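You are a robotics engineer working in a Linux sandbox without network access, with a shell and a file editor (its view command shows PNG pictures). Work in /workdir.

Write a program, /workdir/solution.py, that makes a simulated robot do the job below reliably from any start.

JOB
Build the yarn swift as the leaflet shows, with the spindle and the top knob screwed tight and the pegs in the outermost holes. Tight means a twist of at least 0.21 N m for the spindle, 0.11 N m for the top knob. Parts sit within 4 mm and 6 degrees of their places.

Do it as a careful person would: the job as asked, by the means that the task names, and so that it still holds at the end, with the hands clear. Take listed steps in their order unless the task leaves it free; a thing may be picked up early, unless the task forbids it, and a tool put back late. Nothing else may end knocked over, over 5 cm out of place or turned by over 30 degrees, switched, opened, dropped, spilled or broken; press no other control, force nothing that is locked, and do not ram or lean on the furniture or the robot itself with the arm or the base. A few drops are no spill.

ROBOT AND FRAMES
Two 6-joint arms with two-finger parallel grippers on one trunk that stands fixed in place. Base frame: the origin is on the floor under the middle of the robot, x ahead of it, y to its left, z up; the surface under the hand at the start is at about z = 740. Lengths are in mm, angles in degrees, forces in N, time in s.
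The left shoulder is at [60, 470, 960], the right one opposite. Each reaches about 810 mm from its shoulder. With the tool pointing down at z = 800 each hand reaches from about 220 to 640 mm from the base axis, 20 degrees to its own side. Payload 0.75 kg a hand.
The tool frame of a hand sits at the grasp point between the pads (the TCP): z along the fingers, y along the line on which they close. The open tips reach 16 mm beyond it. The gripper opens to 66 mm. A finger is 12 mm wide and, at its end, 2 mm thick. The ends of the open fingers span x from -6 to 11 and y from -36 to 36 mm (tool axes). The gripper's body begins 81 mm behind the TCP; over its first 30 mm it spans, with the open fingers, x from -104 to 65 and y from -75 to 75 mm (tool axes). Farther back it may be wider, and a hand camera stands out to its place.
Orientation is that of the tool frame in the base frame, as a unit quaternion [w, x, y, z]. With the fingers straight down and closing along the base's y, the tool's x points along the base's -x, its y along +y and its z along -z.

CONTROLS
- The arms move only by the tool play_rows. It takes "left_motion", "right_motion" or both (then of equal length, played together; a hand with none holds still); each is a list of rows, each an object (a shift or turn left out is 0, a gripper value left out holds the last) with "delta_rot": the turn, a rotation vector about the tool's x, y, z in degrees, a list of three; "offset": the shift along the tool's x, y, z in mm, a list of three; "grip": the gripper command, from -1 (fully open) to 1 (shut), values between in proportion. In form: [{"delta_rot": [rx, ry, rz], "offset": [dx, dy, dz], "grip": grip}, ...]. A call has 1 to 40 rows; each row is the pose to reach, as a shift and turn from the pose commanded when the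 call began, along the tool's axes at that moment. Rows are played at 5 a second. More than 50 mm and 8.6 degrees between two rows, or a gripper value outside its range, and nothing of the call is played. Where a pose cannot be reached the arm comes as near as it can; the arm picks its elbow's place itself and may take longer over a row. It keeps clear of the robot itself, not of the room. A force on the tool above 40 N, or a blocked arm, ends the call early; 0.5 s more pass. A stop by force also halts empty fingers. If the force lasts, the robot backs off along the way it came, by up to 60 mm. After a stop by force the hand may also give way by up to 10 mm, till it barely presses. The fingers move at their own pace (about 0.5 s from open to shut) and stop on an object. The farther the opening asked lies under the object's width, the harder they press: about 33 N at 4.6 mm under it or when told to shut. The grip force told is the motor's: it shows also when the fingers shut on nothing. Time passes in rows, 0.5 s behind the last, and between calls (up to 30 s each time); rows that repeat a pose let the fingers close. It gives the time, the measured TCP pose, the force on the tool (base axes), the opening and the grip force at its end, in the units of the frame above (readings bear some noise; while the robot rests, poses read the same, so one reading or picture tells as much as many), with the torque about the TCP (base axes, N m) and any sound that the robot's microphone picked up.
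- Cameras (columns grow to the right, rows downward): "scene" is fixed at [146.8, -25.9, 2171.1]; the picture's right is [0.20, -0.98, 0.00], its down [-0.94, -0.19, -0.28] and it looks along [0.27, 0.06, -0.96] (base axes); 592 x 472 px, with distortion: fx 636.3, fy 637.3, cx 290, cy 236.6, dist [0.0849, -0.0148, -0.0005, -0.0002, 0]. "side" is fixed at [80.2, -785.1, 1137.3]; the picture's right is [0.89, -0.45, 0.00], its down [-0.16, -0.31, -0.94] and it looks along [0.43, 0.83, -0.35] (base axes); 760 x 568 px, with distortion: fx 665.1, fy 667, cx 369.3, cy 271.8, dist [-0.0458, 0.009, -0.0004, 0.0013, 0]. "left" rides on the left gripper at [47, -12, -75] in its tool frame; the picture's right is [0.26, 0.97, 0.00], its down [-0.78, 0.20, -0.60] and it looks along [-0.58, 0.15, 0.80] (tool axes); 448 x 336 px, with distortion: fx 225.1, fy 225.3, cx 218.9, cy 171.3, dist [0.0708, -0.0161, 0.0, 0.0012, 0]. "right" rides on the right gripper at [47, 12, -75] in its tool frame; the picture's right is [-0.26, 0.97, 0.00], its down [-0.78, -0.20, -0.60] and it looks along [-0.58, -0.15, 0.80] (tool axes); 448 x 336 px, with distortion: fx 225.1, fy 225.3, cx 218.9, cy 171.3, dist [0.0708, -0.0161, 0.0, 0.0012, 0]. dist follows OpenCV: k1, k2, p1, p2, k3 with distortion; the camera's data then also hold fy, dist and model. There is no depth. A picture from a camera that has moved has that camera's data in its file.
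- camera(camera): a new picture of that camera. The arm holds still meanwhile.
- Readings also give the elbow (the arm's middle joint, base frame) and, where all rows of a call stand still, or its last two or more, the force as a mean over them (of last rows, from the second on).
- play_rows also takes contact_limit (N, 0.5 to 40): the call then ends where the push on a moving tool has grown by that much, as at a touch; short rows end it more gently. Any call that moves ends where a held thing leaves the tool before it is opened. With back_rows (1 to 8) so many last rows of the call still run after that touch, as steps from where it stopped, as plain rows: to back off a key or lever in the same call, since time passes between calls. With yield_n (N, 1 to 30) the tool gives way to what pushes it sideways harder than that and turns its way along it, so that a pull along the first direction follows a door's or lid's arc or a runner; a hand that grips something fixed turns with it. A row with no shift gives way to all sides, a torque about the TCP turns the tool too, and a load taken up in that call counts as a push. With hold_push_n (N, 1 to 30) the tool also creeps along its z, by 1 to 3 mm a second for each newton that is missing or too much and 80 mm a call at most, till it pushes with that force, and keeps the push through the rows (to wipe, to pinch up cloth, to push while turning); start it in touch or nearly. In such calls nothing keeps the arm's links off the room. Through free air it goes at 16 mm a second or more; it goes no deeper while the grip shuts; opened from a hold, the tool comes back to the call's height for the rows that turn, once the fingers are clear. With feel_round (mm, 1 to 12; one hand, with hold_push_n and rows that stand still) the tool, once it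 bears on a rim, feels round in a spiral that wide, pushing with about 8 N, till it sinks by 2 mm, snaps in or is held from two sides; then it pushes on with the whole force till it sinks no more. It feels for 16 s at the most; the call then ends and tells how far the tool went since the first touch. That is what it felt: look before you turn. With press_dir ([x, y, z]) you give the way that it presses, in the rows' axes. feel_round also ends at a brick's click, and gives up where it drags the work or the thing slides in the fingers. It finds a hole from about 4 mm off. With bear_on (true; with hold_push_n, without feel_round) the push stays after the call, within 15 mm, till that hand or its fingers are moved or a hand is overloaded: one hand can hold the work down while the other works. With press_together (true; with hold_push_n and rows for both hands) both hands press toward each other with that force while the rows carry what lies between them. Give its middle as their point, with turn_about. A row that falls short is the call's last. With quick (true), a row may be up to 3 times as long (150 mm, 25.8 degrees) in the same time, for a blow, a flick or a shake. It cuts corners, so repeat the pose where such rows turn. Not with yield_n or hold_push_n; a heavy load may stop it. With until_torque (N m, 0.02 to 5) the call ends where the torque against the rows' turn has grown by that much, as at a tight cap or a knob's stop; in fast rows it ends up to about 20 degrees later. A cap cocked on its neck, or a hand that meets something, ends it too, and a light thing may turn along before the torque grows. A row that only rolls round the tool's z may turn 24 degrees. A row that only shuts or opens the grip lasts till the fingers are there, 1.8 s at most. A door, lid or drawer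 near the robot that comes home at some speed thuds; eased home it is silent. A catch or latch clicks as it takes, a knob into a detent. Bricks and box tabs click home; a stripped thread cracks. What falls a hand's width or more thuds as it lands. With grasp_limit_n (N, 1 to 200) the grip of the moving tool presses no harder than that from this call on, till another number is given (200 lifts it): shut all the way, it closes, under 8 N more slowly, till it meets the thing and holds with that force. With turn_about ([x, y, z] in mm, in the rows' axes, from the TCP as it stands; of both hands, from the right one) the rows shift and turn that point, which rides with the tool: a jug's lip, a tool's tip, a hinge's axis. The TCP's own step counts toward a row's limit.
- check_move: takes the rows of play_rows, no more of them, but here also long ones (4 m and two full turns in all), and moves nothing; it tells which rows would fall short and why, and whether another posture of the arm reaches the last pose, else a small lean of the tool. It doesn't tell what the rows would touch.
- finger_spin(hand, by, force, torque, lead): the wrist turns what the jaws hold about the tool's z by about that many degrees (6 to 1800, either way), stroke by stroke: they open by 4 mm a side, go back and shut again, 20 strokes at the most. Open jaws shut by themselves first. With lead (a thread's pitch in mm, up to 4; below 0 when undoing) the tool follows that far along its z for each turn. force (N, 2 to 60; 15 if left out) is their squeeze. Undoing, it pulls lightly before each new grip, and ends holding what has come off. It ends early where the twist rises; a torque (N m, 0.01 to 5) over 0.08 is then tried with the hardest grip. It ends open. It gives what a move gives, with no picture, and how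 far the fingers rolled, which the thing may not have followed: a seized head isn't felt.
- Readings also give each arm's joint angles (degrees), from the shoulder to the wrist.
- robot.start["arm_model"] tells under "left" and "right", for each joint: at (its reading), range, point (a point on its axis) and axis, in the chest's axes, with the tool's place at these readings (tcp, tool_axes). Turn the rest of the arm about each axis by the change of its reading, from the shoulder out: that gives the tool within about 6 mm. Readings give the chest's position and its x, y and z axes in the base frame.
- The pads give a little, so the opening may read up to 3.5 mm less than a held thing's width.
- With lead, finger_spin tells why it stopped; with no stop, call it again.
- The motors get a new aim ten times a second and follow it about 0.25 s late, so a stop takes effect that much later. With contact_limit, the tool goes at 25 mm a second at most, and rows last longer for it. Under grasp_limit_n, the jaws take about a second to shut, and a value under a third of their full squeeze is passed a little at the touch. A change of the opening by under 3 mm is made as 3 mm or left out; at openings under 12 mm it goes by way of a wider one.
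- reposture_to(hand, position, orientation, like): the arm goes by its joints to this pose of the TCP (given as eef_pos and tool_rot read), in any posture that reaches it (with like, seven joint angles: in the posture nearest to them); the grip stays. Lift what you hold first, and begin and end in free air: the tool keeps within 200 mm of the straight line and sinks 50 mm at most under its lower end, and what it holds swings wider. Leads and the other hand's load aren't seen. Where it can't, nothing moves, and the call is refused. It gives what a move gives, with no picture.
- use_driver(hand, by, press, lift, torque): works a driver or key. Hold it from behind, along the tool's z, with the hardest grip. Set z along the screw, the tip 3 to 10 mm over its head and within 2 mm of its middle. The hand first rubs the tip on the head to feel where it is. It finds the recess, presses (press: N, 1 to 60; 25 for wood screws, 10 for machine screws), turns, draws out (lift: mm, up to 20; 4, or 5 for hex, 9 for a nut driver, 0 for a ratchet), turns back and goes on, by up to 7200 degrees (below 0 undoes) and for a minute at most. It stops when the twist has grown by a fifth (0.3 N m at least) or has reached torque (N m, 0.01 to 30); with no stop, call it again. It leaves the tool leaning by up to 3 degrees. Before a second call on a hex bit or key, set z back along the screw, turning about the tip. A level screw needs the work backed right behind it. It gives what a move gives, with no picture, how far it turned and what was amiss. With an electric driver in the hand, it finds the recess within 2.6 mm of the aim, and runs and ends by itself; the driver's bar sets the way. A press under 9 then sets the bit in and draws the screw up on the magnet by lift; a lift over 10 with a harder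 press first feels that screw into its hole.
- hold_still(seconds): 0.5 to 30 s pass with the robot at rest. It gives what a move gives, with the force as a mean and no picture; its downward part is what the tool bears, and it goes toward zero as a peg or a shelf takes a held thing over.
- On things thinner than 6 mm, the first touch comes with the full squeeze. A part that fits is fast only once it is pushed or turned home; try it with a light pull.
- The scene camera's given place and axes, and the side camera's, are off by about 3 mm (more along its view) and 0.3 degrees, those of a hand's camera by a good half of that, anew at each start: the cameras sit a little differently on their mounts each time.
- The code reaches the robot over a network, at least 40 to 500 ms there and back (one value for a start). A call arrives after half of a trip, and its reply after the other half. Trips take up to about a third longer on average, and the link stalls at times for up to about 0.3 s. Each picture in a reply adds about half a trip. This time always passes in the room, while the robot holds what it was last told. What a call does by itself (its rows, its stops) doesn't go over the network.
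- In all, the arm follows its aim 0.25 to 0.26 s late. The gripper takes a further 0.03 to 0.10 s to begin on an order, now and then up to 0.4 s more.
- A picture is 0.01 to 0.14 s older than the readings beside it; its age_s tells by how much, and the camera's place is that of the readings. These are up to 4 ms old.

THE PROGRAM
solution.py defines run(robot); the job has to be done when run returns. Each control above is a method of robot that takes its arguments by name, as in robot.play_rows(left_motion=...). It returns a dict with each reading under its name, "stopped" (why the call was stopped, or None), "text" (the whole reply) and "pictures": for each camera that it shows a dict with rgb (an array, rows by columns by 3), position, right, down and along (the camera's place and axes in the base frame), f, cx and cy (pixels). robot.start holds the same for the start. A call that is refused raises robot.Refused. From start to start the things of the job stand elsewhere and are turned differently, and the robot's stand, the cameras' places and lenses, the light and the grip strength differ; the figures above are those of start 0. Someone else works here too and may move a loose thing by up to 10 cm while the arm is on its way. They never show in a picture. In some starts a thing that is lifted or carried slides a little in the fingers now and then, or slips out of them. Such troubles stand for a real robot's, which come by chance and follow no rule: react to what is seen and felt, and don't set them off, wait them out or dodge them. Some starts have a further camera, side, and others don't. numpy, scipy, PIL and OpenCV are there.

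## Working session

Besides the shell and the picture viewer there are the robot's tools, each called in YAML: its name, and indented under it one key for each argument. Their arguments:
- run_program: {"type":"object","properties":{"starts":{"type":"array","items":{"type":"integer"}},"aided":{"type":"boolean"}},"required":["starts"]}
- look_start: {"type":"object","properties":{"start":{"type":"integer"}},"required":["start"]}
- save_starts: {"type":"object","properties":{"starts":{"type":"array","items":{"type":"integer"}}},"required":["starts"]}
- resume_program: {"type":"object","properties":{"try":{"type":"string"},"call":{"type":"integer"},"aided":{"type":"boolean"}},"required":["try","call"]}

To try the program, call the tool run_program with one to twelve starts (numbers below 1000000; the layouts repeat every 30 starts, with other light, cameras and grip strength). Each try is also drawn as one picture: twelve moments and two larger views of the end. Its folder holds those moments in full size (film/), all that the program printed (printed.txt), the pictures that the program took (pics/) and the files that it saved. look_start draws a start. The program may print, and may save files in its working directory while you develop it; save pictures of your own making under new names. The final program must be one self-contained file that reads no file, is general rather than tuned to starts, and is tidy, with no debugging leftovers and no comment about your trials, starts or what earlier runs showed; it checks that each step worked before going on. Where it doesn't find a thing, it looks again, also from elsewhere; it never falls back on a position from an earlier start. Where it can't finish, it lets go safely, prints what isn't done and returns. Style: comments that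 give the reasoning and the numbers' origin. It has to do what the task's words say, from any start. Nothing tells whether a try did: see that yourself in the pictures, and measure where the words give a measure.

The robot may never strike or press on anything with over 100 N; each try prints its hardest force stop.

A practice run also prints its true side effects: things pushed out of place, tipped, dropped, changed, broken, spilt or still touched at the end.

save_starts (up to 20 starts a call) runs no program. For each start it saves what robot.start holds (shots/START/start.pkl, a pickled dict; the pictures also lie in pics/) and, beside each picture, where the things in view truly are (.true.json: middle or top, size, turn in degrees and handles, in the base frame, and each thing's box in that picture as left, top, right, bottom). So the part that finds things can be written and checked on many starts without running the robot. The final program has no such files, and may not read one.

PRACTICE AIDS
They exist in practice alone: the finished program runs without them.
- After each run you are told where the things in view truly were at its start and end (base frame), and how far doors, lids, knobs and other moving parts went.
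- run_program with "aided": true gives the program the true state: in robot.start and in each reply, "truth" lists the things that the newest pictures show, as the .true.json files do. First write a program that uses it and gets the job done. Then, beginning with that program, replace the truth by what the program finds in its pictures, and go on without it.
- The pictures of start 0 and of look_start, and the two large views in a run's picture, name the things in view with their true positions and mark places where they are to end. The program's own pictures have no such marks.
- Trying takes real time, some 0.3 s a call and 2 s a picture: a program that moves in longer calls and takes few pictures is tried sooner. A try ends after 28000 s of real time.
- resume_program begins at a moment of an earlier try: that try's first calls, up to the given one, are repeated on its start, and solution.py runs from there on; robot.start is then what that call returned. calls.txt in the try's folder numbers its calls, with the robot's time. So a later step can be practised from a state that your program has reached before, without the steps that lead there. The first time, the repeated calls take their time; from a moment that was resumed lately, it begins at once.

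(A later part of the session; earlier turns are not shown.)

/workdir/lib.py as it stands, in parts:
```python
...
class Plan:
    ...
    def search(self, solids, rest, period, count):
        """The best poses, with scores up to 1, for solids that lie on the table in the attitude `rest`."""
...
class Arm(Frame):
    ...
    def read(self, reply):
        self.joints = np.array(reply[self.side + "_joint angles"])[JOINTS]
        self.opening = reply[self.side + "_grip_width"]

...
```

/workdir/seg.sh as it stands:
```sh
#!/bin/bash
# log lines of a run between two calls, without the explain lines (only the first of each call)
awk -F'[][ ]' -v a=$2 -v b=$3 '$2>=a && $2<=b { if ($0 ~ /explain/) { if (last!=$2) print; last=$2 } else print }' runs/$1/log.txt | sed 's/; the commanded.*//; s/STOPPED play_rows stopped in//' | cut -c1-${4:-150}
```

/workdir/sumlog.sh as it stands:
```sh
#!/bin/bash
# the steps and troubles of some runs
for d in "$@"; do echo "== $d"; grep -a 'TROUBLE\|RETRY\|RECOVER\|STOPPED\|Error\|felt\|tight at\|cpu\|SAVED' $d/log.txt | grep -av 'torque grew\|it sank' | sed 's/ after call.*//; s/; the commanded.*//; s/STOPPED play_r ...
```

```bash
cd /workdir && ./sumlog.sh runs/032_start*
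```

```text
== runs/032_start0
basebar_24 footbar_61 spindle_88 
  [107 201] TROUBLE spindle the spindle is not as it was
spindle_112 
  [137 264] TROUBLE spindle the spindle is not as it was
spindle_142 
  [144 284] TROUBLE spindle the spindle lies otherwise than was planned for
spindle_149 spindle_screw_174 
  [249 550] tight at 4.69
spacer_252 
  [271 592] felt [ 5.38 -1.   -0.8 ]
  [275 595] RETRY the spacer has missed its place
  [285 625] felt [ 0.55 -2.02 56.1 ]
  [290 631] RETRY the spacer has missed its place
  [300 656] felt [0.84 0.22 1.06]
  [305 678] felt [ 1.41 -4.63  1.78]
  [306 678] RETRY the spacer does not go into its place
  [306 678] TROUBLE spacer the spacer does not go into its place
  [307 681] RECOVER there is nowhere to put the spacer down
  [307 681] RECOVER there is nowhere to put the spacer down
  [307 681] RECOVER there is nowhere to put the spacer down
  [307 681] TROUBLE spacer there is nowhere to put the spacer down
  [307 681] RECOVER there is nowhere to put the spacer down
  [307 681] RECOVER there is nowhere to put the spacer down
  [307 681] RECOVER there is nowhere to put the spacer down
  [307 681] TROUBLE spacer there is nowhere to put the spacer down
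  [307 681] RECOVER there is nowhere to put the spacer down
  [307 681] RECOVER there is nowhere to put the spacer down
  [307 681] RECOVER there is nowhere to put the spacer down
  [307 681] TROUBLE spacer there is nowhere to put the spacer down
  [307 681] RECOVER there is nowhere to put the spacer down
  [307 681] RECOVER there is nowhere to put the spacer down
  [307 681] RECOVER there is nowhere to put the spacer down
  [307 681] TROUBLE spacer there is nowhere to put the spacer down
  [307 681] RECOVER there is nowhere to put the spacer down
  [307 681] RECOVER there is nowhere to put the spacer down
  [307 681] RECOVER there is nowhere to put the spacer down
  [307 681] TROUBLE spacer there is nowhere to put the spacer down
  [307 681] RECOVER there is nowhere to put the spacer down
  [307 681] RECOVER there is nowhere to put the spacer down
  [307 681] RECOVER there is nowhere to put the spacer down
  [308 698] cpu 54.75
== runs/032_start13
basebar_24 footbar_43 
  [64 142] felt [ 1.51 -0.54  0.19]
spindle_74 spindle_screw_103 
  [175 408] tight at 5.15
spacer_178 washer_207 darkarm_254 
  [263 558] TROUBLE dark arm the dark arm or its place is not seen as expected
darkarm_274 
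  [313 649] felt [0.24 1.32 0.73]
lightarm_324 
  [359 718] felt [ 1.13 -1.07  5.67]
washer_369 
  [391 773] felt [ 0.69 -1.59  0.12]
  [392 773] RETRY the washer does not go into its place
  [402 800] felt [ 1.69 -2.94 15.67]
  [403 800] RETRY the washer or its place is not seen as expected
  [406 807] RETRY the washer or its place is not seen as expected
  [406 807] TROUBLE washer the washer or its place is not seen as expected
  [406 807] RECOVER there is nowhere to put the washer down
  [406 807] RECOVER there is nowhere to put the washer down
  [406 807] RECOVER there is nowhere to put the washer down
  [406 807] TROUBLE washer there is nowhere to put the washer down
  [406 807] RECOVER there is nowhere to put the washer down
  [406 807] RECOVER there is nowhere to put the washer down
  [406 807] RECOVER there is nowhere to put the washer down
  [406 807] TROUBLE washer there is nowhere to put the washer down
  [406 807] RECOVER there is nowhere to put the washer down
  [406 807] RECOVER there is nowhere to put the washer down
  [406 807] RECOVER there is nowhere to put the washer down
  [406 807] TROUBLE washer there is nowhere to put the washer down
  [406 807] RECOVER there is nowhere to put the washer down
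  [406 807] RECOVER there is nowhere to put the washer down
  [406 807] RECOVER there is nowhere to put the washer down
  [406 807] TROUBLE washer there is nowhere to put the washer down
  [406 807] RECOVER there is nowhere to put the washer down
  [406 807] RECOVER there is nowhere to put the washer down
  [406 807] RECOVER there is nowhere to put the washer down
  [406 807] TROUBLE washer there is nowhere to put the washer down
  [406 807] RECOVER there is nowhere to put the washer down
  [406 807] RECOVER there is nowhere to put the washer down
  [406 807] RECOVER there is nowhere to put the washer down
  [407 834] cpu 82.03
== runs/032_start14
basebar_24 footbar_46 spindle_73 spindle_screw_102 
  [181 462] tight at 5.12
spacer_184 
  [205 515] felt [ 0.65 -0.33 -1.34]
washer_216 darkarm_244 lightarm_272 washer_298 
  [318 734] felt [ 2.56  1.78 -0.76]
knob_328 knob_screw_357 
  [433 1018] tight at 100.45
peg_436 peg_464 peg_493 
  [528 1196] RETRY the peg has caught on the rim of its hole
peg_545 
  [581 1298] cpu 70.97
== runs/032_start19
basebar_24 footbar_68 
  [87 188] felt [-3.67  2.06  7.28]
  [88 188] RETRY the foot bar does not go into its place
  [91 193] RETRY the foot bar or its place is not seen as expected
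  [94 199] RETRY the foot bar or its place is not seen as expected
  [94 199] TROUBLE foot bar the foot bar or its place is not seen as expected
footbar_104 
  [116 242] RETRY the foot bar or its place is not seen as expected
  [119 248] RETRY the foot bar or its place is not seen as expected
  [122 254] RETRY the foot bar or its place is not seen as expected
  [122 254] TROUBLE foot bar the foot bar or its place is not seen as expected
footbar_135 
  [149 301] RETRY the foot bar or its place is not seen as expected
  [152 307] RETRY the foot bar or its place is not seen as expected
  [155 313] RETRY the foot bar or its place is not seen as expected
  [155 313] TROUBLE foot bar the foot bar or its place is not seen as expected
footbar_168 
  [179 358] RETRY the foot bar or its place is not seen as expected
  [182 364] RETRY the foot bar or its place is not seen as expected
  [185 370] RETRY the foot bar or its place is not seen as expected
  [185 370] TROUBLE foot bar the foot bar or its place is not seen as expected
footbar_196 
  [209 415] RETRY the foot bar or its place is not seen as expected
  [212 421] RETRY the foot bar or its place is not seen as expected
  [215 427] RETRY the foot bar or its place is not seen as expected
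  [215 427] TROUBLE foot bar the foot bar or its place is not seen as expected
footbar_225 
  [236 469] RETRY the foot bar or its place is not seen as expected
  [239 475] RETRY the foot bar or its place is not seen as expected
  [242 481] RETRY the foot bar or its place is not seen as expected
  [242 481] TROUBLE foot bar the foot bar or its place is not seen as expected
  [252 505] cpu 62.22
== runs/032_start5
basebar_24 footbar_122 spindle_149 spindle_screw_177 
  [241 482] tight at 4.79
spacer_244 washer_272 
  [291 578] felt [ 2.48 -1.03 -0.23]
darkarm_301 
  [323 644] felt [4.91 1.4  0.26]
  [327 665] felt [-0.64 -1.35 -0.25]
lightarm_336 
  [359 714] felt [ 0.82 -0.61  4.33]
washer_369 
  [389 775] felt [ 0.5   0.58 -0.38]
knob_399 knob_screw_428 
  [494 1027] tight at 101.2
peg_497 peg_525 
  [558 1140] RETRY the peg has caught on the rim of its hole
  [569 1154] RETRY the peg has caught on the rim of its hole
  [580 1167] RETRY the peg has caught on the rim of its hole
  [580 1167] TROUBLE peg the peg has caught on the rim of its hole
  [591 1187] RECOVER the peg is not as it was
peg_593 
  [596 1207] TROUBLE peg the peg is not as it was
peg_601 
  [601 1222] TROUBLE peg no hand can take the peg to its place
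peg_602 
  [602 1222] TROUBLE peg no hand can take the peg to its place
peg_603 
  [603 1222] TROUBLE peg no hand can take the peg to its place
peg_604 
  [604 1222] TROUBLE peg no hand can take the peg to its place
  [604 1222] cpu 87.88
== runs/032_start9
basebar_24 footbar_61 spindle_88 
  [110 193] TROUBLE spindle the spindle is not as it was
spindle_115 
  [117 209] TROUBLE spindle the spindle is not as it was
spindle_122 
  [124 225] TROUBLE spindle the spindle is not as it was
spindle_129 
  [148 276] felt [ 7.76  3.31 -2.07]
  [149 276] RETRY the spindle or its place is not seen as expected
spindle_screw_166 
  [241 498] tight at 4.87
spacer_244 washer_273 darkarm_299 
  [337 651] felt [-2.41  1.73 26.75]
  [341 665] felt [-5.56 -1.3  -0.26]
lightarm_351 
  [399 748] felt [-5.57 -0.71  8.71]
washer_409 
  [439 806] felt [ 1.2  -1.39  0.11]
knob_449 knob_screw_498 
  [570 1076] tight at 100.94
peg_573 
  [592 1110] RETRY the peg has caught on the rim of its hole
  [603 1121] RETRY the peg has caught on the rim of its hole
  [614 1133] RETRY the peg has caught on the rim of its hole
  [614 1133] TROUBLE peg the peg has caught on the rim of its hole
  [626 1153] RECOVER the peg is not as it was
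peg_628 
  [630 1161] TROUBLE peg the peg is not as it was
peg_635 
  [637 1176] TROUBLE peg the peg is not as it was
peg_642 
  [644 1187] TROUBLE peg the peg is not as it was
peg_649 
  [651 1198] TROUBLE peg the peg is not as it was
peg_656 
  [658 1210] TROUBLE peg the peg is not as it was
  [662 1216] cpu 91.28
```

```bash
cd /workdir && ./seg.sh 032_start0 258 307 120
```

```text
[258 570] shut spacer 24.7 26
[259 570] explain [('spacer', 30, 41, '')]
[259 570] clasp [-1.63  0.19  0.36] [ 0.12  0.02 -0.03]
[261 572] explain [('spacer', 41, 54, '')]
[261 572] in hand [-0.13  0.06  0.15] [-0.04  0.03  0.03]
[263 577] explain [('base bar', 125, 144, ''), ('spacer', 38, 53, '')]
[263 577] in hand [-0.05  0.02  0.13] [-0.11  0.03 -0.01]
[264 579] lower 77 [ 1.03 -1.08 81.37]
[265 579] explain [('base bar', 132, 151, ''), ('spacer', 40, 52, '')]
[265 579] in hand [-0.04  0.01  0.05] [-0.06  0.05 -0.02]
[266 581] lower 72 [ 0.97  0.48 74.41]
[267 582] lower 69 [ 1.07  0.35 70.85]
[268 584] lower 67 [ 0.4   0.04 67.23]
[269 585] lower 58 [ 1.25 -0.24 58.51]
[270 587] lower 48 [ 1.99 -0.84 53.4 ]
[271 592]  row 3 (left hand): it sank and bears again, or is held from two sides
[271 592] felt [ 5.38 -1.   -0.8 ]
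[272 592] explain [('base bar', 188, 207, ''), ('spacer', 28, 41, '')]
[272 592] in hand [ 2.32 -0.13 -2.39] [-0.03  3.77 -0.01]
[272 592] pushed [-2.38  1.24  1.15]
[273 594] lower 1.15 [-0.41 -0.73  1.61]
[274 595] lower -3 [ 1.39 -0.89  1.63]
[275 595] explain [('base bar', 190, 210, ''), ('spacer', 32, 42, '')]
[275 595] in hand [ 0.66 -0.19 -1.18] [-0.06  1.02  0.04]
[275 595] pushed [-3.53  1.46  2.57]
[275 595] RETRY the spacer has missed its place
[278 599] explain [('base bar', 112, 130, ''), ('spacer', 27, 54, '')]
[278 599] in hand [-1.1   0.07 -0.09] [ 0.12 -6.56 -0.06]
[279 602] lower 77 [ 0.13  0.68 78.96]
[280 602] explain [('base bar', 139, 160, ''), ('spacer', 34, 54, '')]
[280 602] in hand [-0.48  0.09  0.86] [ 0.12  0.38 -0.  ]
[281 604] lower 72 [ 1.27  0.43 72.35]
[282 605] lower 69 [ 0.79  0.02 69.12]
[283 606] lower 67 [ 1.08 -0.21 67.36]
[284 608] lower 58 [ 1.85 -1.97 63.53]
[285 625] felt [ 0.55 -2.02 56.1 ]
[286 625] explain [('base bar', 167, 187, ''), ('spacer', 45, 52, '')]
[286 625] in hand [-1.01  0.11  1.04] [-0.    9.73 -0.  ]
[286 625] pushed [-0.77 -0.16 54.81]
[287 627] lower 54.81 [ 1.09  0.89 44.52]
[288 628] lower 44.52 [ 1.21  1.11 42.39]
[289 631] lower -3 [5.71 1.08 0.  ]
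[290 631] explain [('base bar', 178, 201, ''), ('spacer', 22, 40, '')]
[290 631] in hand [ 3.4  -0.19 -4.2 ] [ 0.    3.06 -0.02]
[290 631] pushed [-4.38  2.37  3.02]
[290 631] RETRY the spacer has missed its place
[293 638] explain [('base bar', 97, 110, ''), ('spacer', 28, 52, '')]
[293 638] in hand [-3.56  0.11  4.37] [-0.04 -0.19  0.04]
[294 642] lower 77 [ 1.36 -1.68 77.36]
[295 642] explain [('base bar', 102, 122, ''), ('spacer', 43, 48, '')]
[295 642] in hand [0.02 0.09 0.15] [ 0.01 -0.4   0.02]
[296 643] lower 72 [ 1.36  1.01 71.81]
[297 644] lower 69 [ 0.88  0.18 70.36]
[298 646] lower 67 [-0.65  0.97 65.85]
[299 647] lower 58 [ 0.9   0.47 63.83]
[300 656]  row 3 (left hand): it sank and bears again, or is held from two sides
[300 656] felt [0.84 0.22 1.06]
[301 656] explain [('base bar', 193, 214, ''), ('spacer', 28, 42, '')]
[301 656] in hand [ 2.56 -0.13 -2.51] [-0.01  1.65 -0.01]
[301 656] pushed [-3.12  1.02  1.84]
[302 658] lower 1.84 [-3.94 -2.36  4.02]
[303 660] lower 4.02 [-2.26 -2.88  5.56]
[304 661] lower -3 [-2.25 -3.5   5.71]
[305 678] felt [ 1.41 -4.63  1.78]
[306 678] explain [('base bar', 210, 231, ''), ('spacer', 28, 43, '')]
[306 678] in hand [ 0.86 -0.18 -1.82] [-0.01  2.13  0.01]
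[306 678] pushed [-4.2   2.18  2.93]
[306 678] RETRY the spacer does not go into its place
[306 678] TROUBLE spacer the spacer does not go into its place
[307 681] RECOVER there is nowhere to put the spacer down
[307 681] RECOVER there is nowhere to put the spacer down
[307 681] RECOVER there is nowhere to put the spacer down
[307 681] TROUBLE spacer there is nowhere to put the spacer down
[307 681] RECOVER there is nowhere to put the spacer down
[307 681] RECOVER there is nowhere to put the spacer down
[307 681] RECOVER there is nowhere to put the spacer down
[307 681] TROUBLE spacer there is nowhere to put the spacer down
[307 681] RECOVER there is nowhere to put the spacer down
[307 681] RECOVER there is nowhere to put the spacer down
[307 681] RECOVER there is nowhere to put the spacer down
[307 681] TROUBLE spacer there is nowhere to put the spacer down
[307 681] RECOVER there is nowhere to put the spacer down
[307 681] RECOVER there is nowhere to put the spacer down
[307 681] RECOVER there is nowhere to put the spacer down
[307 681] TROUBLE spacer there is nowhere to put the spacer down
[307 681] RECOVER there is nowhere to put the spacer down
[307 681] RECOVER there is nowhere to put the spacer down
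[307 681] RECOVER there is nowhere to put the spacer down
[307 681] TROUBLE spacer there is nowhere to put the spacer down
[307 681] RECOVER there is nowhere to put the spacer down
[307 681] RECOVER there is nowhere to put the spacer down
[307 681] RECOVER there is nowhere to put the spacer down
```

```bash
cd /workdir && cat replay.py snap.py t22.py t23.py mont.py
```

```text
"""Offline: feed a run's recorded replies to the current lib. usage: replay.py rundir [statefile [first call of the record]]"""
import sys,pickle,os,shutil,lib,re
def records(d):
    f=open(d+'/calls.pkl','rb'); out=[]
    while True:
        try: out.append(pickle.load(f))
        except EOFError: return out
class Replay:
    Refused=RuntimeError
    def __init__(s,d):
        r=records(d); s.start,s.calls,s.i=r[0],r[1:],0
        s.first=int(re.findall(r'^\[(\d+) ',open(d+'/log.txt').read(),re.M)[-1])-len(s.calls)
    def __getattr__(s,name):
        def f(**kw):
            if s.i>=len(s.calls): raise SystemExit('end of record')
            n,k,r=s.calls[s.i]; s.i+=1; lib._DEV['calls']+=1; lib._DEV['n']=0; lib._DEV['clock']=r.get('clock',lib._DEV['clock'])
            if n!=name or k.get('camera')!=kw.get('camera'): raise SystemExit('diverged at %d: %s vs %s'%(lib._DEV['calls'],n,name))
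            return r
        return f
def fresh():
    shutil.rmtree('/workdir/off',ignore_errors=True); os.makedirs('/workdir/off'); lib._DEV['dir']='/workdir/off'
def load(d,state):
    """The job as it was saved, with a robot that replays from there."""
    R=Replay(d); job=lib.LOAD(R,d+'/'+state,lib.Job); R.i=lib._DEV['calls']-R.first
    return job
def step(job):
    for thing,screwing in job.to_do()[:1]:
        if screwing: job.screw(thing,*lib.THREADS[thing.kind])
        elif thing is job.base: job.lay_base()
        else: job.put_on(thing)
class Hit(BaseException): pass
def state_before(d,call):
    import glob
    c=[(int(f.rsplit('_',1)[1][:-4]),os.path.basename(f)) for f in glob.glob(d+'/state_*.pkl')]
    return max(x for x in c if x[0]<call)[1]
def at(d,call):
    """Replay to the explain at a call; returns job, view, groups, guesses."""
    d='/workdir/runs/'+d; job=load(d,state_before(d,call)); old=lib.Table.explain
    def hook(self,view,groups,guesses=(),*a,**k):
        if lib._DEV['calls']==call: raise Hit(job,view,groups,guesses)
        return old(self,view,groups,guesses,*a,**k)
    lib.Table.explain=hook
    try:
        try: step(job)
        except lib.Trouble as t: job.recover()
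        job.work()
    except Hit as h: return h.args
    finally: lib.Table.explain=old
def zoom(view,things,screens,px,half=30,scale=8):
    import numpy as np,cv2
    x0,y0=(np.round(px)-half).astype(int)
    im=((view.rgb[...,::-1]/255.)**.75*255).astype(np.uint8)
    im=cv2.warpAffine(im,np.array([[scale,0,-x0*scale],[0,scale,-y0*scale]],float),(2*half*scale,)*2,flags=cv2.INTER_CUBIC)
    o=lib.Outline(view,things,screens); e,w=o.measure(view,3)
    for p,n,r,w in zip(o.pixels,o.normals,e,w):
        q=(p-[x0,y0])*scale
        cv2.circle(im,tuple(np.round(q).astype(int)),2,(0,255,0) if w>.3 else (255,0,255),-1)
        if w>.3: cv2.line(im,tuple(np.round(q).astype(int)),tuple(np.round(q+n*r*scale).astype(int)),(0,0,255),1)
    return im
def snap(f):
    """A snapshot of snap.py under the current lib: job, view, groups, guesses, args, kwargs."""
    import numpy as np
    job=lib.LOAD(None,f,lib.Job); s=job.snap; v=s['view']
    v.colour=v.rgb.astype(np.float32); v.grey,v.likely=v.colour.mean(2),lib.classify(v.rgb)
    for t in job.things: t.solids=lib.SHAPES[t.kind]
    for a in job.arms:
        for k,t in a.fingers.items(): t.solids=lib.FINGERS[k]
    return job,v,s['groups'],s['guesses'],s['a'],s['k']
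if __name__=='__main__':
    fresh()
    if len(sys.argv)>2:
        job=load(sys.argv[1],sys.argv[2])
        try: step(job)
        except lib.Trouble as t: lib.LOG('TROUBLE',t); job.recover()
        job.work()
    else: lib.run(Replay(sys.argv[1]))
"""Replay runs with their own code and dump the job at each explain: snaps/RUN/CALL_N.pkl"""
import sys,os,importlib.util,pickle
run=sys.argv[1]; d='/workdir/runs/'+run
src=d+'/solution.py' if os.path.exists(d+'/solution.py') else '/workdir/lib.py'
spec=importlib.util.spec_from_file_location('lib',src); lib=importlib.util.module_from_spec(spec); sys.modules['lib']=lib; spec.loader.exec_module(lib)
import replay
out='/workdir/snaps/'+run; os.makedirs(out,exist_ok=True); lib._DEV['dir']=out
open(out+'/log.txt','w').close()
lib.SHOW=lambda *a:None; lib.SAVE=lambda *a:None
old=lib.Table.explain; n=[0]
def hook(self,view,groups,guesses=(),*a,**k):
    caller=sys._getframe(1).f_code.co_name
    big={x:view.__dict__.pop(x) for x in ('colour','grey','likely')}
    self.snap=dict(view=view,groups=groups,guesses=list(guesses),a=a,k=k,caller=caller)
    r,self.robot=self.robot,None
    pickle.dump(lib._flat(self),open('%s/%04d_%s_%s_%d.pkl'%(out,lib._DEV['calls'],caller,'+'.join(g[0].kind.replace(' ','') for g in groups),n[0]),'wb')); n[0]+=1
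    self.robot=r; del self.snap; view.__dict__.update(big)
    return old(self,view,groups,guesses,*a,**k)
lib.Table.explain=hook
try: lib.run(replay.Replay(d))
except SystemExit as e: print(run,e)
print(run,lib._DEV['calls'],n[0])
import replay,lib,numpy as np,mont,sys,glob
replay.fresh(); ims=[];lab=[]
half,scale=int(sys.argv[1]),int(sys.argv[2])
for spec in sys.argv[3:]:
    run,call=spec.split(':'); f=glob.glob('snaps/031_start%s/%04d_*'%(run,int(call)))[0]
    job,view,groups,guesses,a,k=replay.snap(f)
    t=groups[0][0] if len(groups[0])==1 else groups[-1][0]
    before=t.state
    if 'check_load' in f:
        i=t.slot.start+4; job.belief.cov[i,:]=job.belief.cov[:,i]=0; job.belief.cov[i,i]=0.25
    job.belief.fit(view,list(dict.fromkeys(job.shown(view)+sum(groups,[]))),job.screens(view),(7,5,3,3),groups[0],(a or [k.get('search',0)])[0])
    ims.append(replay.zoom(view,job.shown(view),job.screens(view),view.project(t.centre),half,scale)); lab.append('%s %s %.0f/%.0f'%(spec,t.kind,t.seen,t.expected))
mont.mont(ims,3,'v/a.png',1,lab)
"""Regression over snapshots: outcome of explain by caller and kind."""
import replay,lib,numpy as np,sys,glob,collections,os,pickle
from multiprocessing import Pool
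lib.SHOW=lambda *a:None
def one(f):
    logs=[]; lib.LOG=lambda *a: logs.append(a)
    job,view,groups,guesses,a,k=replay.snap(f)
    before=[g[0].state.copy() for g in groups]
    r=job.explain(view,groups,guesses,*a,**k)
    first=logs[0][1]
    return f,r,[(x[0],x[1],x[2],x[3]) for x in first],len(logs),[lib.apart(b,g[0].state) for b,g in zip(before,groups)]
if __name__=='__main__':
    files=sorted(sum((glob.glob('snaps/'+p) for p in sys.argv[1:]),[]))
    with Pool(2) as p: res=p.map(one,files,4)
    by=collections.defaultdict(list)
    for f,r,first,n,d in res:
        for x in first: by[(os.path.basename(f).split('_')[1],x[0])].append((x[1]/max(8,x[2]),f.split('start')[1].split('/')[0]+':'+os.path.basename(f)[:4].lstrip('0')+('B' if x[3] and x[0] in lib.BARS else '')))
    for key,v in sorted(by.items()):
        v.sort(); print('%-6s %-9s n%3d med %.2f  low:'%(*key,len(v),v[len(v)//2][0]),' '.join('%.2f@%s'%x for x in v[:5] if x[0]<.62), ' '.join(x[1] for x in v if x[1][-1]=='B' and x[0]>=.62))
    print('failed',' '.join(f.split('start')[1].split('/')[0]+':'+os.path.basename(f)[:4].lstrip('0') for f,r,*_ in res if not r))
import sys,cv2,numpy as np
def mont(files,cols,out,scale=1.0,labels=None):
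    ims=[]
    for i,f in enumerate(files):
        im=cv2.imread(f) if isinstance(f,str) else f
        if im is None: im=np.zeros((100,100,3),np.uint8)
        if scale!=1: im=cv2.resize(im,None,fx=scale,fy=scale,interpolation=cv2.INTER_CUBIC if scale>1 else cv2.INTER_AREA)
        im=im.copy()
        l=labels[i] if labels else (f[-28:] if isinstance(f,str) else '')
        cv2.putText(im,str(l),(3,14),0,0.45,(0,255,255),1)
        ims.append(im)
    h=max(i.shape[0] for i in ims);w=max(i.shape[1] for i in ims)
    rows=(len(ims)+cols-1)//cols
    M=np.zeros((rows*h,cols*w,3),np.uint8)
    for k,im in enumerate(ims):
        M[k//cols*h:k//cols*h+im.shape[0],k%cols*w:k%cols*w+im.shape[1]]=im
    cv2.imwrite(out,M)
if __name__=='__main__':
    mont(sys.argv[4:],int(sys.argv[2]),sys.argv[1],float(sys.argv[3]))
```

```bash
cd /workdir && ls runs/032_start0 | head -20 && ls runs/032_start0 | grep fit2[67] | tr '\n' ' '
```

```text
calls.pkl
calls.txt
film
film.png
fit003_0.jpg
fit005_0.jpg
fit007_0.jpg
fit009_0.jpg
fit011_0.jpg
fit014_0.jpg
fit016_0.jpg
fit018_0.jpg
fit020_0.jpg
fit022_0.jpg
fit024_0.jpg
fit026_0.jpg
fit028_0.jpg
fit032_0.jpg
fit034_0.jpg
fit036_0.jpg
fit261_0.jpg fit263_0.jpg fit265_0.jpg fit272_0.jpg fit275_0.jpg fit278_0.jpg 
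```

```bash
cd /workdir && python3 mont.py v/a.png 3 0.85 runs/032_start0/fit{259,265,272,275,278,286}_0.jpg; export OMP_NUM_THREADS=1 OPENBLAS_NUM_THREADS=1; (for r in 0 13 19; do python3 snap.py 032_start$r; done > off/s1.txt 2>&1 &) ; (for r in 5 9 14; do python3 snap.py 032_start$r; done > off/s2.txt 2>&1 &)
```

```text
(no output)
```

View /workdir/v/a.png

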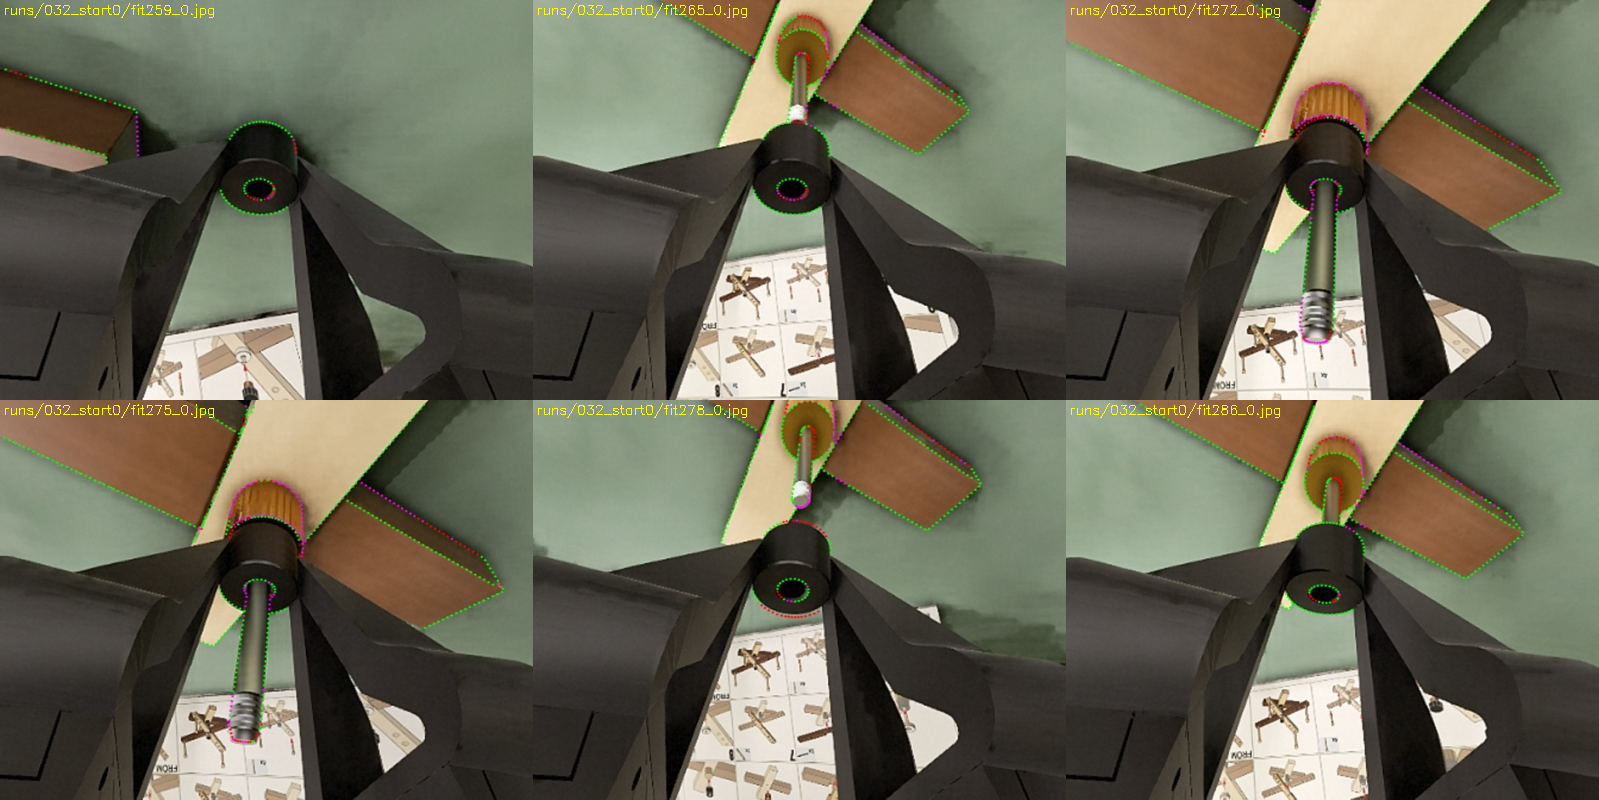

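```bash
cd /workdir && ./seg.sh 032_start19 70 122 130; python3 mont.py v/a.png 3 0.85 runs/032_start19/fit{078,080,088,091,104,116}_0.jpg
```

```text
[70 149] explain [('foot bar', 148, 148, '')]
[70 149] sight foot bar [ 0.18 -0.18  0.  ]
[72 150] explain [('foot bar', 168, 168, '')]
[72 150] sight foot bar [0.04 0.18 0.  ]
[75 154] shut foot bar 43.4 44
[76 154] explain [('foot bar', 167, 168, '')]
[76 154] clasp [-0.57  0.24 -0.63] [-0.21 -0.14  0.22]
[78 156] explain [('foot bar', 165, 167, '')]
[78 156] in hand [ 0.03  0.01 -0.17] [-0.03 -0.14 -0.02]
[80 164] explain [('base bar', 68, 72, ''), ('foot bar', 152, 168, '')]
[80 164] in hand [-0.05  0.04  0.09] [-0.08  0.08 -0.  ]
[81 166] lower 24 [-0.93 -0.27 24.73]
[82 166] explain [('base bar', 49, 52, ''), ('foot bar', 157, 166, '')]
[82 166] in hand [ 0.21 -0.08 -0.53] [ 0.1  -0.28  0.04]
[83 167] lower 19 [-1.18 -0.24 19.98]
[84 169] lower 16 [-0.59  0.48 16.41]
[85 170] lower 14 [-0.46 -1.71 14.21]
[86 171] lower 5 [ 0.77 -2.92 12.58]
[87 188] felt [-3.67  2.06  7.28]
[88 188] explain [('base bar', 25, 37, ''), ('foot bar', 147, 156, '')]
[88 188] in hand [ 0.18 -0.04 -2.87] [-0.16 -3.88  0.3 ]
[88 188] pushed [-2.64  3.97 10.43]
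[88 188] RETRY the foot bar does not go into its place
[91 193] explain [('base bar', 49, 65, 'blank'), ('foot bar', 147, 156, '')]
[91 193] RETRY the foot bar or its place is not seen as expected
[94 199] explain [('base bar', 44, 57, 'blank'), ('foot bar', 145, 156, '')]
[94 199] RETRY the foot bar or its place is not seen as expected
[94 199] TROUBLE foot bar the foot bar or its place is not seen as expected
[97 210] explain [('foot bar', 153, 155, '')]
[97 210] in hand [ 0.16 -0.02 -0.07] [-0.03 -0.06  0.01]
[99 213] down [-0.22 -0.31  0.32]
[102 216] explain [('foot bar', 163, 163, '')]
[102 216] sight foot bar [-0.16 -0.68  0.  ]
[104 221] review []
[104 221] SAVED footbar_104 after call 104
[104 221] fetch foot bar 0.98 ('left', 12.000611589063595, (44, 57, 0.0, False))
[106 227] explain [('foot bar', 140, 140, '')]
[106 227] sight foot bar [-0.13 -0.17  0.  ]
[108 228] explain [('foot bar', 152, 152, '')]
[108 228] sight foot bar [-0.09  0.    0.  ]
[111 232] shut foot bar 43.4 44
[112 232] explain [('foot bar', 149, 150, '')]
[112 232] clasp [-0.35  0.17 -0.21] [ 0.05 -0.09  0.46]
[114 234] explain [('foot bar', 149, 151, '')]
[114 234] in hand [ 0.02  0.01 -0.05] [-0.05 -0.03  0.02]
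[116 242] explain [('base bar', 73, 90, 'blank'), ('foot bar', 131, 148, '')]
[116 242] RETRY the foot bar or its place is not seen as expected
[119 248] explain [('base bar', 79, 94, 'blank'), ('foot bar', 130, 146, '')]
[119 248] RETRY the foot bar or its place is not seen as expected
[122 254] explain [('base bar', 83, 99, 'blank'), ('foot bar', 131, 148, '')]
[122 254] RETRY the foot bar or its place is not seen as expected
[122 254] TROUBLE foot bar the foot bar or its place is not seen as expected
```

View /workdir/v/a.png

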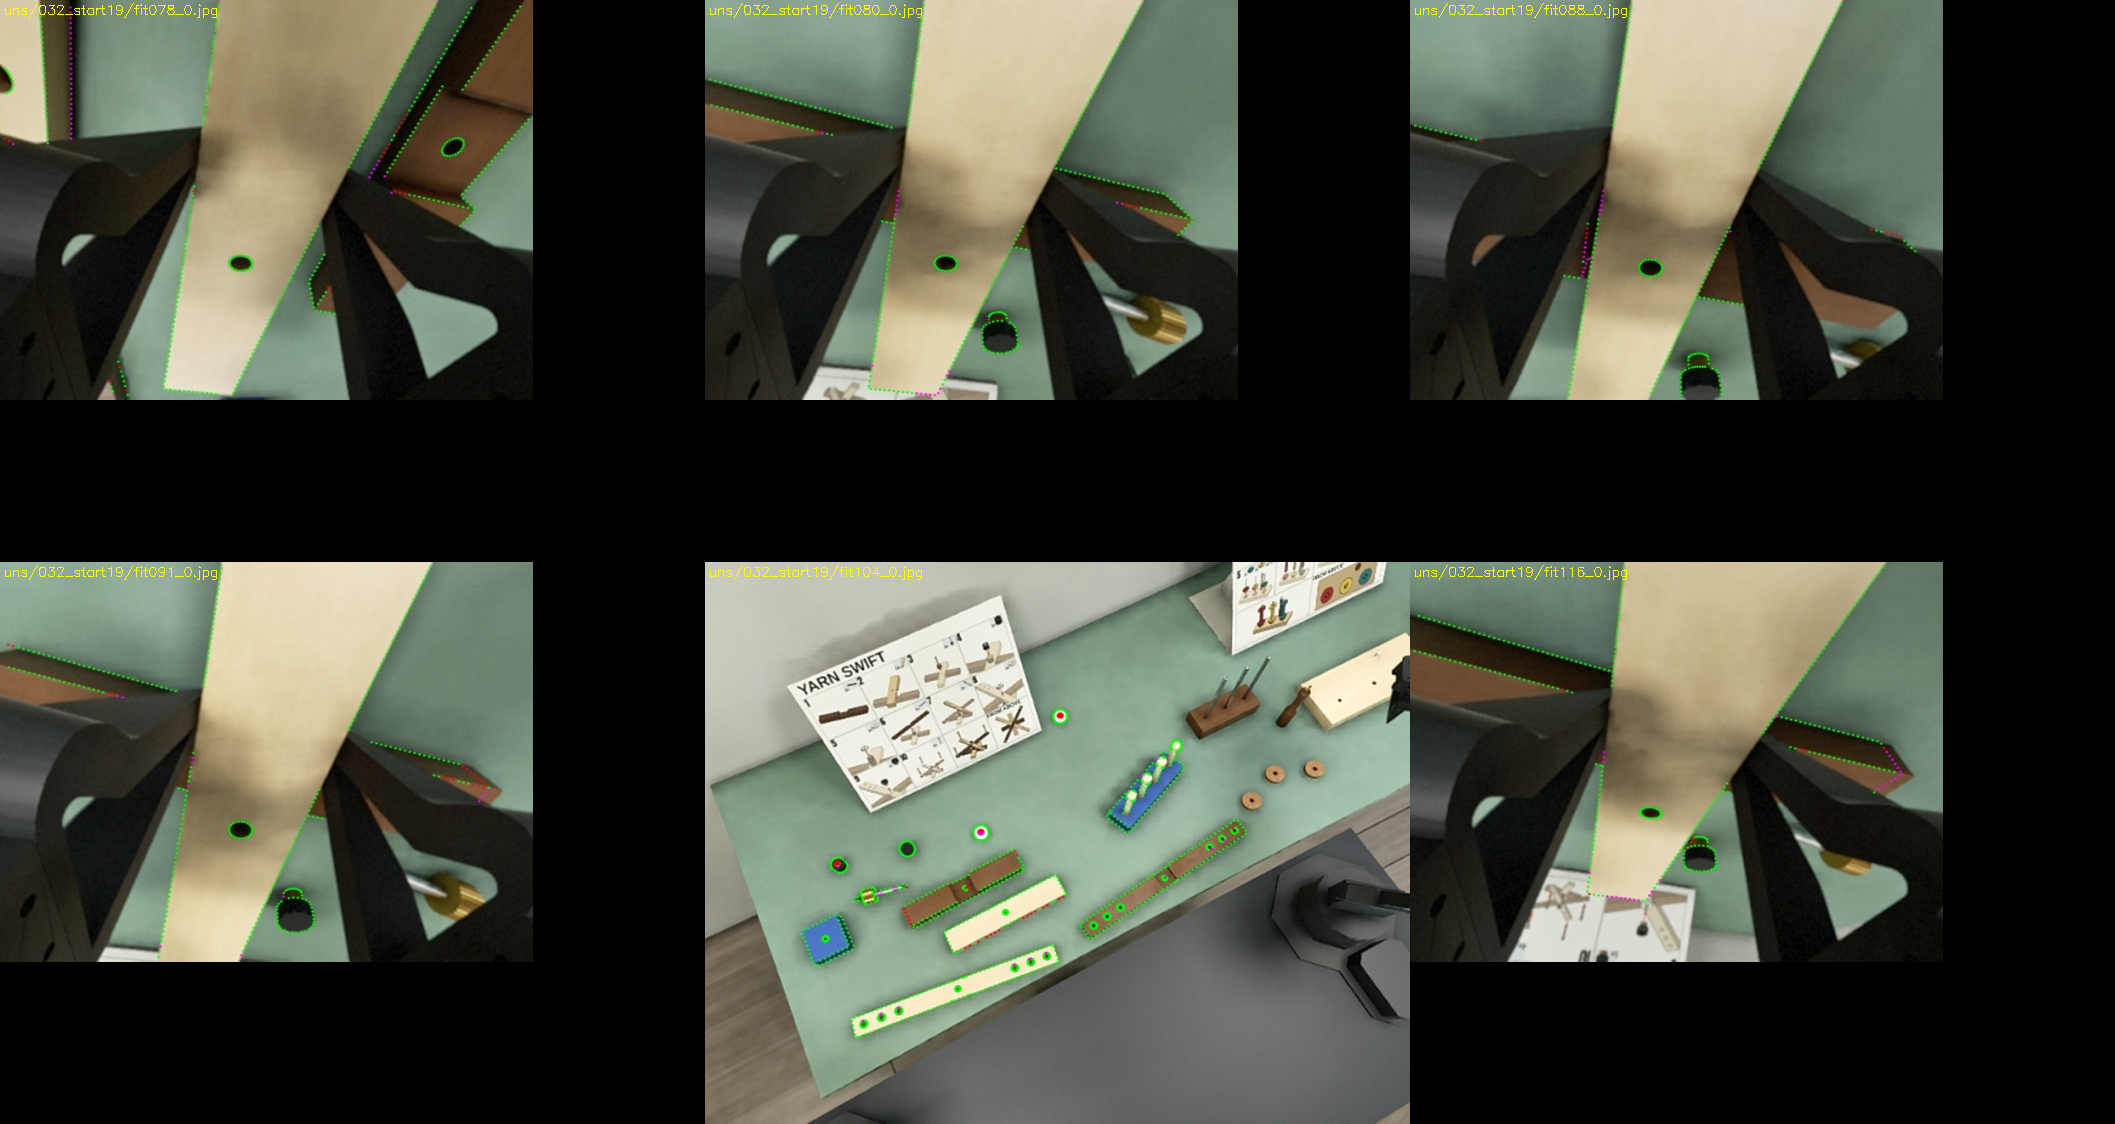

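```bash
cd /workdir && ./seg.sh 032_start9 573 630 110 | grep -v explain; python3 mont.py v/a.png 3 0.85 runs/032_start9/fit{581,587,592,597,603,614}_0.jpg; ls runs/032_start9 | grep 'fit\(5[89]\|6[012]\)' | tr '\n' ' '
```

```text
[573 1083] review [('spindle', 0, 3), ('washer', 0, 0), ('washer', 3, 5), ('spacer', 0, 0)]
[573 1083] SAVED peg_573 after call 573
[573 1083] present peg 1.56 0 1.56
[573 1083] fetch peg 1.56 ('right', 23.991437793655763, (19, 32, 0.0, False))
[575 1088] sight peg [-0.02  1.35  0.  ]
[577 1089] sight peg [-0.3  -0.21  0.  ]
[579 1092] shut peg 17.4 19
[580 1092] clasp [ 0.6  -0.14 -0.23] [ 0.59  0.66 -0.28]
[582 1093] in hand [ 0.13  0.04 -0.32] [-0.02  0.51  0.01]
[584 1102] in hand [ 0.11  0.01 -0.5 ] [-0.02  0.24  0.  ]
[585 1103] lower 28 [ 1.94 -0.77 25.45]
[586 1103] in hand [ 0.09  0.02 -0.09] [-0.02  0.07 -0.  ]
[587 1104] lower 23 [ 1.53 -0.36 22.99]
[588 1105] lower 20 [-0.55 -0.1  19.79]
[589 1106] lower 18 [-0.03 -0.29 19.27]
[590 1108] lower 9 [ 1.34 -0.34 11.29]
[591 1110] lower 0 [0.69 0.23 2.82]
[592 1110] peg depth 0.86 -1.07
[592 1110] RETRY the peg has caught on the rim of its hole
[595 1113] in hand [ 0.09  0.01 -0.07] [ 0.    0.12 -0.01]
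[596 1114] lower 28 [-0.46  1.55 29.55]
[597 1114] in hand [-0.03 -0.    0.01] [-0.01 -0.06 -0.01]
[598 1116] lower 23 [-1.27 -0.08 22.86]
[599 1117] lower 20 [-0.07 -0.98 20.18]
[600 1118] lower 18 [-2.15  0.24 18.28]
[601 1120] lower 9 [ 0.48 -0.74  8.7 ]
[602 1121] lower 0 [0.95 0.36 2.  ]
[603 1121] peg depth 0.86 -1.52
[603 1121] RETRY the peg has caught on the rim of its hole
[606 1124] in hand [ 0.37  0.02 -0.2 ] [-0.02  0.49 -0.  ]
[607 1126] lower 28 [-1.36 -0.28 25.14]
[608 1126] in hand [ 0.09  0.   -0.07] [-0.02  0.12 -0.  ]
[609 1127] lower 23 [-0.33 -0.27 24.38]
[610 1128] lower 20 [ 0.96  0.98 20.27]
[611 1130] lower 18 [-0.2  -1.67 16.9 ]
[612 1131] lower 9 [ 0.99  0.54 10.56]
[613 1133] lower 0 [1.26 1.25 3.27]
[614 1133] peg depth 0.85 -1.42
[614 1133] RETRY the peg has caught on the rim of its hole
[614 1133] TROUBLE peg the peg has caught on the rim of its hole
[618 1144] in hand [ 0.18 -0.23  0.81] [ 0.05 -0.08 -0.04]
[623 1150] down [ 2.57 -3.13  1.47]
[626 1153] RECOVER the peg is not as it was
[628 1157] review [('spindle', 0, 3), ('washer', 0, 0), ('washer', 2, 6), ('spacer', 0, 0)]
[628 1157] find peg block True [(0.76, 0.81, array([ 395., -294.]))]
[628 1157] SAVED peg_628 after call 628
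[628 1157] present peg 1.87 0 1.87
[628 1157] fetch peg 1.87 ('right', 23.99999283158732, (19, 32, 0.0, False))
[630 1161] find peg False [(0.39, 0.39, array([ 429., -284.])), (0.34, 0.37, array([ 372., -302.])), (0.33, 0.
[630 1161] TROUBLE peg the peg is not as it was
fit580_0.jpg fit582_0.jpg fit584_0.jpg fit586_0.jpg fit592_0.jpg fit595_0.jpg fit597_0.jpg fit603_0.jpg fit606_0.jpg fit608_0.jpg fit614_0.jpg fit618_0.jpg fit626_0.jpg fit628_0.jpg [ WARN:0@0.011] global loadsave.cpp:275 findDecoder imread_('runs/032_start9/fit581_0.jpg'): can't open/read file: check file path/integrity
[ WARN:0@0.011] global loadsave.cpp:275 findDecoder imread_('runs/032_start9/fit587_0.jpg'): can't open/read file: check file path/integrity
```

View /workdir/v/a.png

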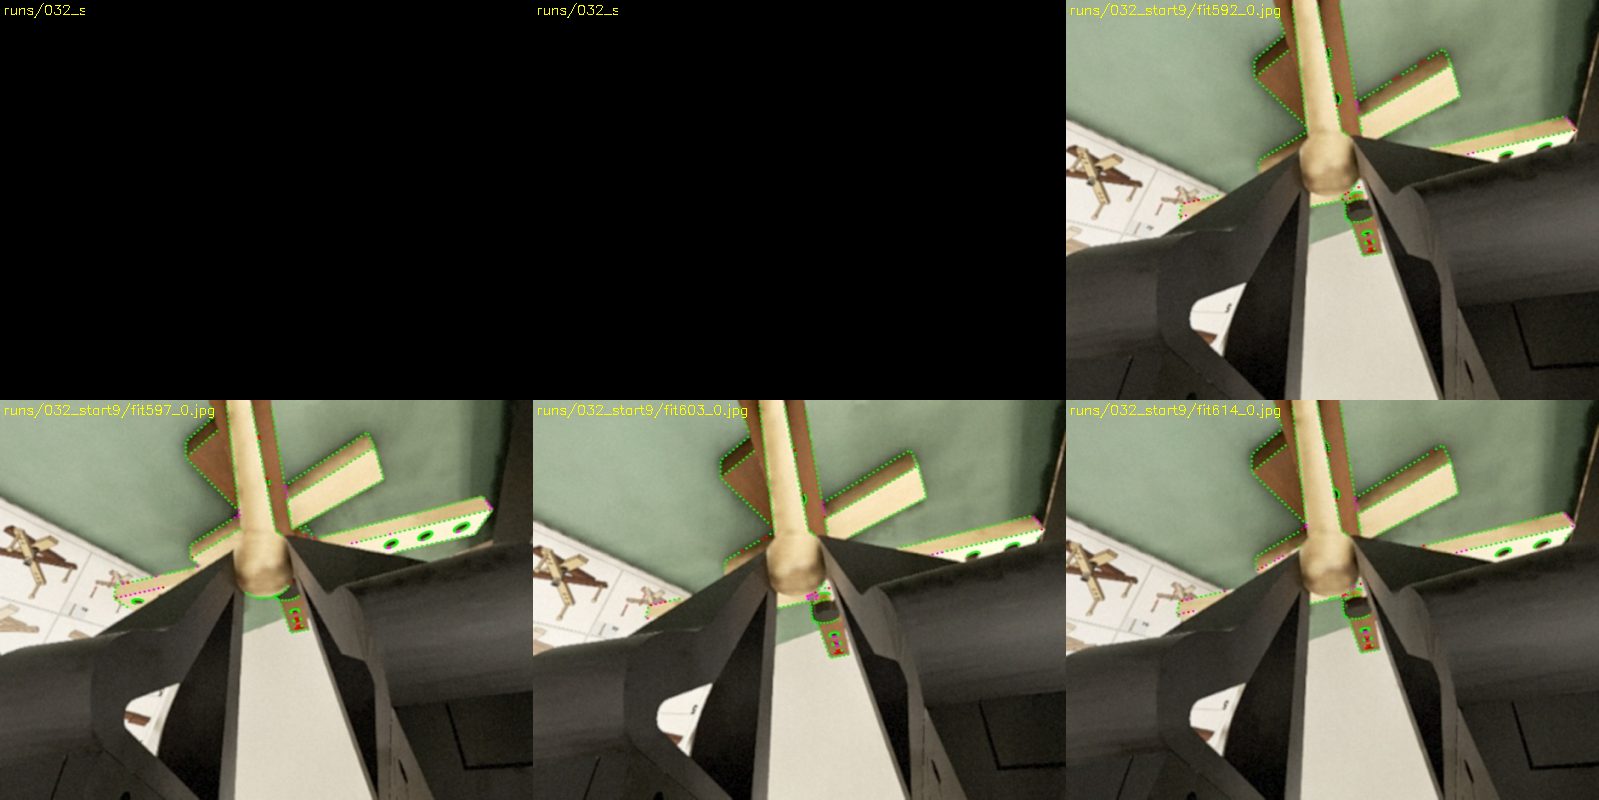

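```bash
cd /workdir && cat off/s1.txt off/s2.txt; cat > t29.py <<'EOF'
import re,glob,sys
import numpy as np
for d in sorted(glob.glob('runs/0[23]*_start*')):
    try: L=open(d+'/log.txt').read().split('\n')
    except: continue
    out=[];cur=None
    for l in L:
        m=re.search(r"fetch peg \S+ \('(\w+)', ([\d.e-]+)",l)
        if m: cur=[m[1][0]+'%d'%round(float(m[2]))]; out.append(cur); continue
        if 'fetch' in l: cur=None
        if cur is None: continue
        v=[np.array(x.split(),float) for x in re.findall(r'\[([-\d. e+]+)\]',l.split(']',1)[1] if ']' in l else '') if len(x.split())==3]
        if ' clasp ' in l or 'in hand' in l:
            if len(v)==2: cur.append('%+.1f'%v[1][1])
        if re.search(r'lower (9|0) ',l) and v: cur.append('(%.1f,%.1f,%.0f)'%tuple(v[0]))
        if 'peg depth' in l: cur.append('D%.0f'%float(l.split()[-1]))
        if 'RETRY' in l: cur.append('X')
        if 'seated' in l: cur.append('OK'); cur=None
    for o in out: print(d[5:],' '.join(o))
EOF
python3 t29.py | cut -c1-200 | tail -42
```

```text
Stopped because there is nowhere to put the spacer down. Not done: fit the spacer, fit the washer, fit the dark arm, fit the light arm, fit the washer, fit the knob, fit the peg, fit the peg, fit the peg, fit the peg.
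032_start0 308 69
Stopped because no hand can take the peg to its place. Not done: fit the peg, fit the peg, fit the peg.
032_start5 604 146
025_start6 r24 -0.2
029_start6 r0 -0.9 -0.0 -0.3 (0.1,0.2,10) (0.6,-0.8,0) -0.3 OK
029_start6 r0 -0.4 -0.0 -0.1 (-0.5,0.1,9) (-1.1,0.4,-0) +0.4 OK
029_start6 r0 +0.2 +0.1 +0.0 (-0.6,0.4,9) (0.2,1.1,2) +0.2
029_start6 r1
029_start6 r1
029_start6 r1
029_start6 r1
029_start6 r1
031_start7 r12 -0.8 -0.0 +0.1 (0.2,1.2,9) (0.2,0.5,0) D14 OK
031_start7 r12 +0.3 -0.6 -0.6 (-0.1,1.6,10) (0.3,-2.5,-2) D15 OK
031_start7 r0 +0.2 -0.1 +0.1 (-1.8,-1.3,8) (-0.4,-0.2,2) D14 OK
031_start7 r0 -0.6 +0.1 +0.2 (0.1,2.1,11) (0.1,2.0,2) D-2 X -0.4 -0.1 (0.9,0.2,13) X +0.2 +0.1 (0.6,0.4,10) (0.9,0.5,2) D-1 X -1.1
031_start7 r0 +1.1 +0.6 -0.1 (0.5,0.8,11) (-0.2,1.3,3) D-5 X -1.7 -0.0 (0.0,-0.2,9) (1.4,-0.4,0) D-4 X -1.2 -0.4 (1.2,1.9,13) (1.2,1.9,0) D15 OK
032_start14 r0 +0.7 +0.7 -2.3 -0.2 (0.3,-0.1,9) (0.4,0.0,1) D14 OK
032_start14 r12 +0.6 -0.7 +0.9 -0.8 (-0.2,-2.7,6) (0.4,-0.6,1) D15 OK
032_start14 r0 +0.6 +1.0 -0.4 -0.3 (-0.1,1.6,10) (0.4,2.1,3) D1 X -2.1 -0.5 (0.4,0.3,9) (0.5,-0.4,0) D16 OK
032_start14 r0 +0.5 +1.0 -1.7 -0.1 (0.5,0.8,10) (-1.0,0.3,-1) D14 OK
032_start5 r24 +0.1 +0.3 -0.1 -0.2 (0.5,0.1,10) (-1.1,1.1,2) D14 OK
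032_start5 r24 -0.1 +0.4 +0.5 +0.2 (0.2,0.9,10) (1.4,0.9,4) D-1 X -0.1 +0.1 (0.9,0.5,12) (0.9,0.9,2) D-2 X +0.4 +0.1 (0.1,1.4,12) (1.3,1.9,4) D-2 X -0.3
032_start9 r24 +0.7 +0.5 +0.2 +0.1 (1.3,-0.3,11) (0.7,0.2,3) D-1 X +0.1 -0.1 (0.5,-0.7,9) (0.9,0.4,2) D-2 X +0.5 +0.1 (1.0,0.5,11) (1.3,1.2,3) D-1 X -0.1
032_start9 r24
```

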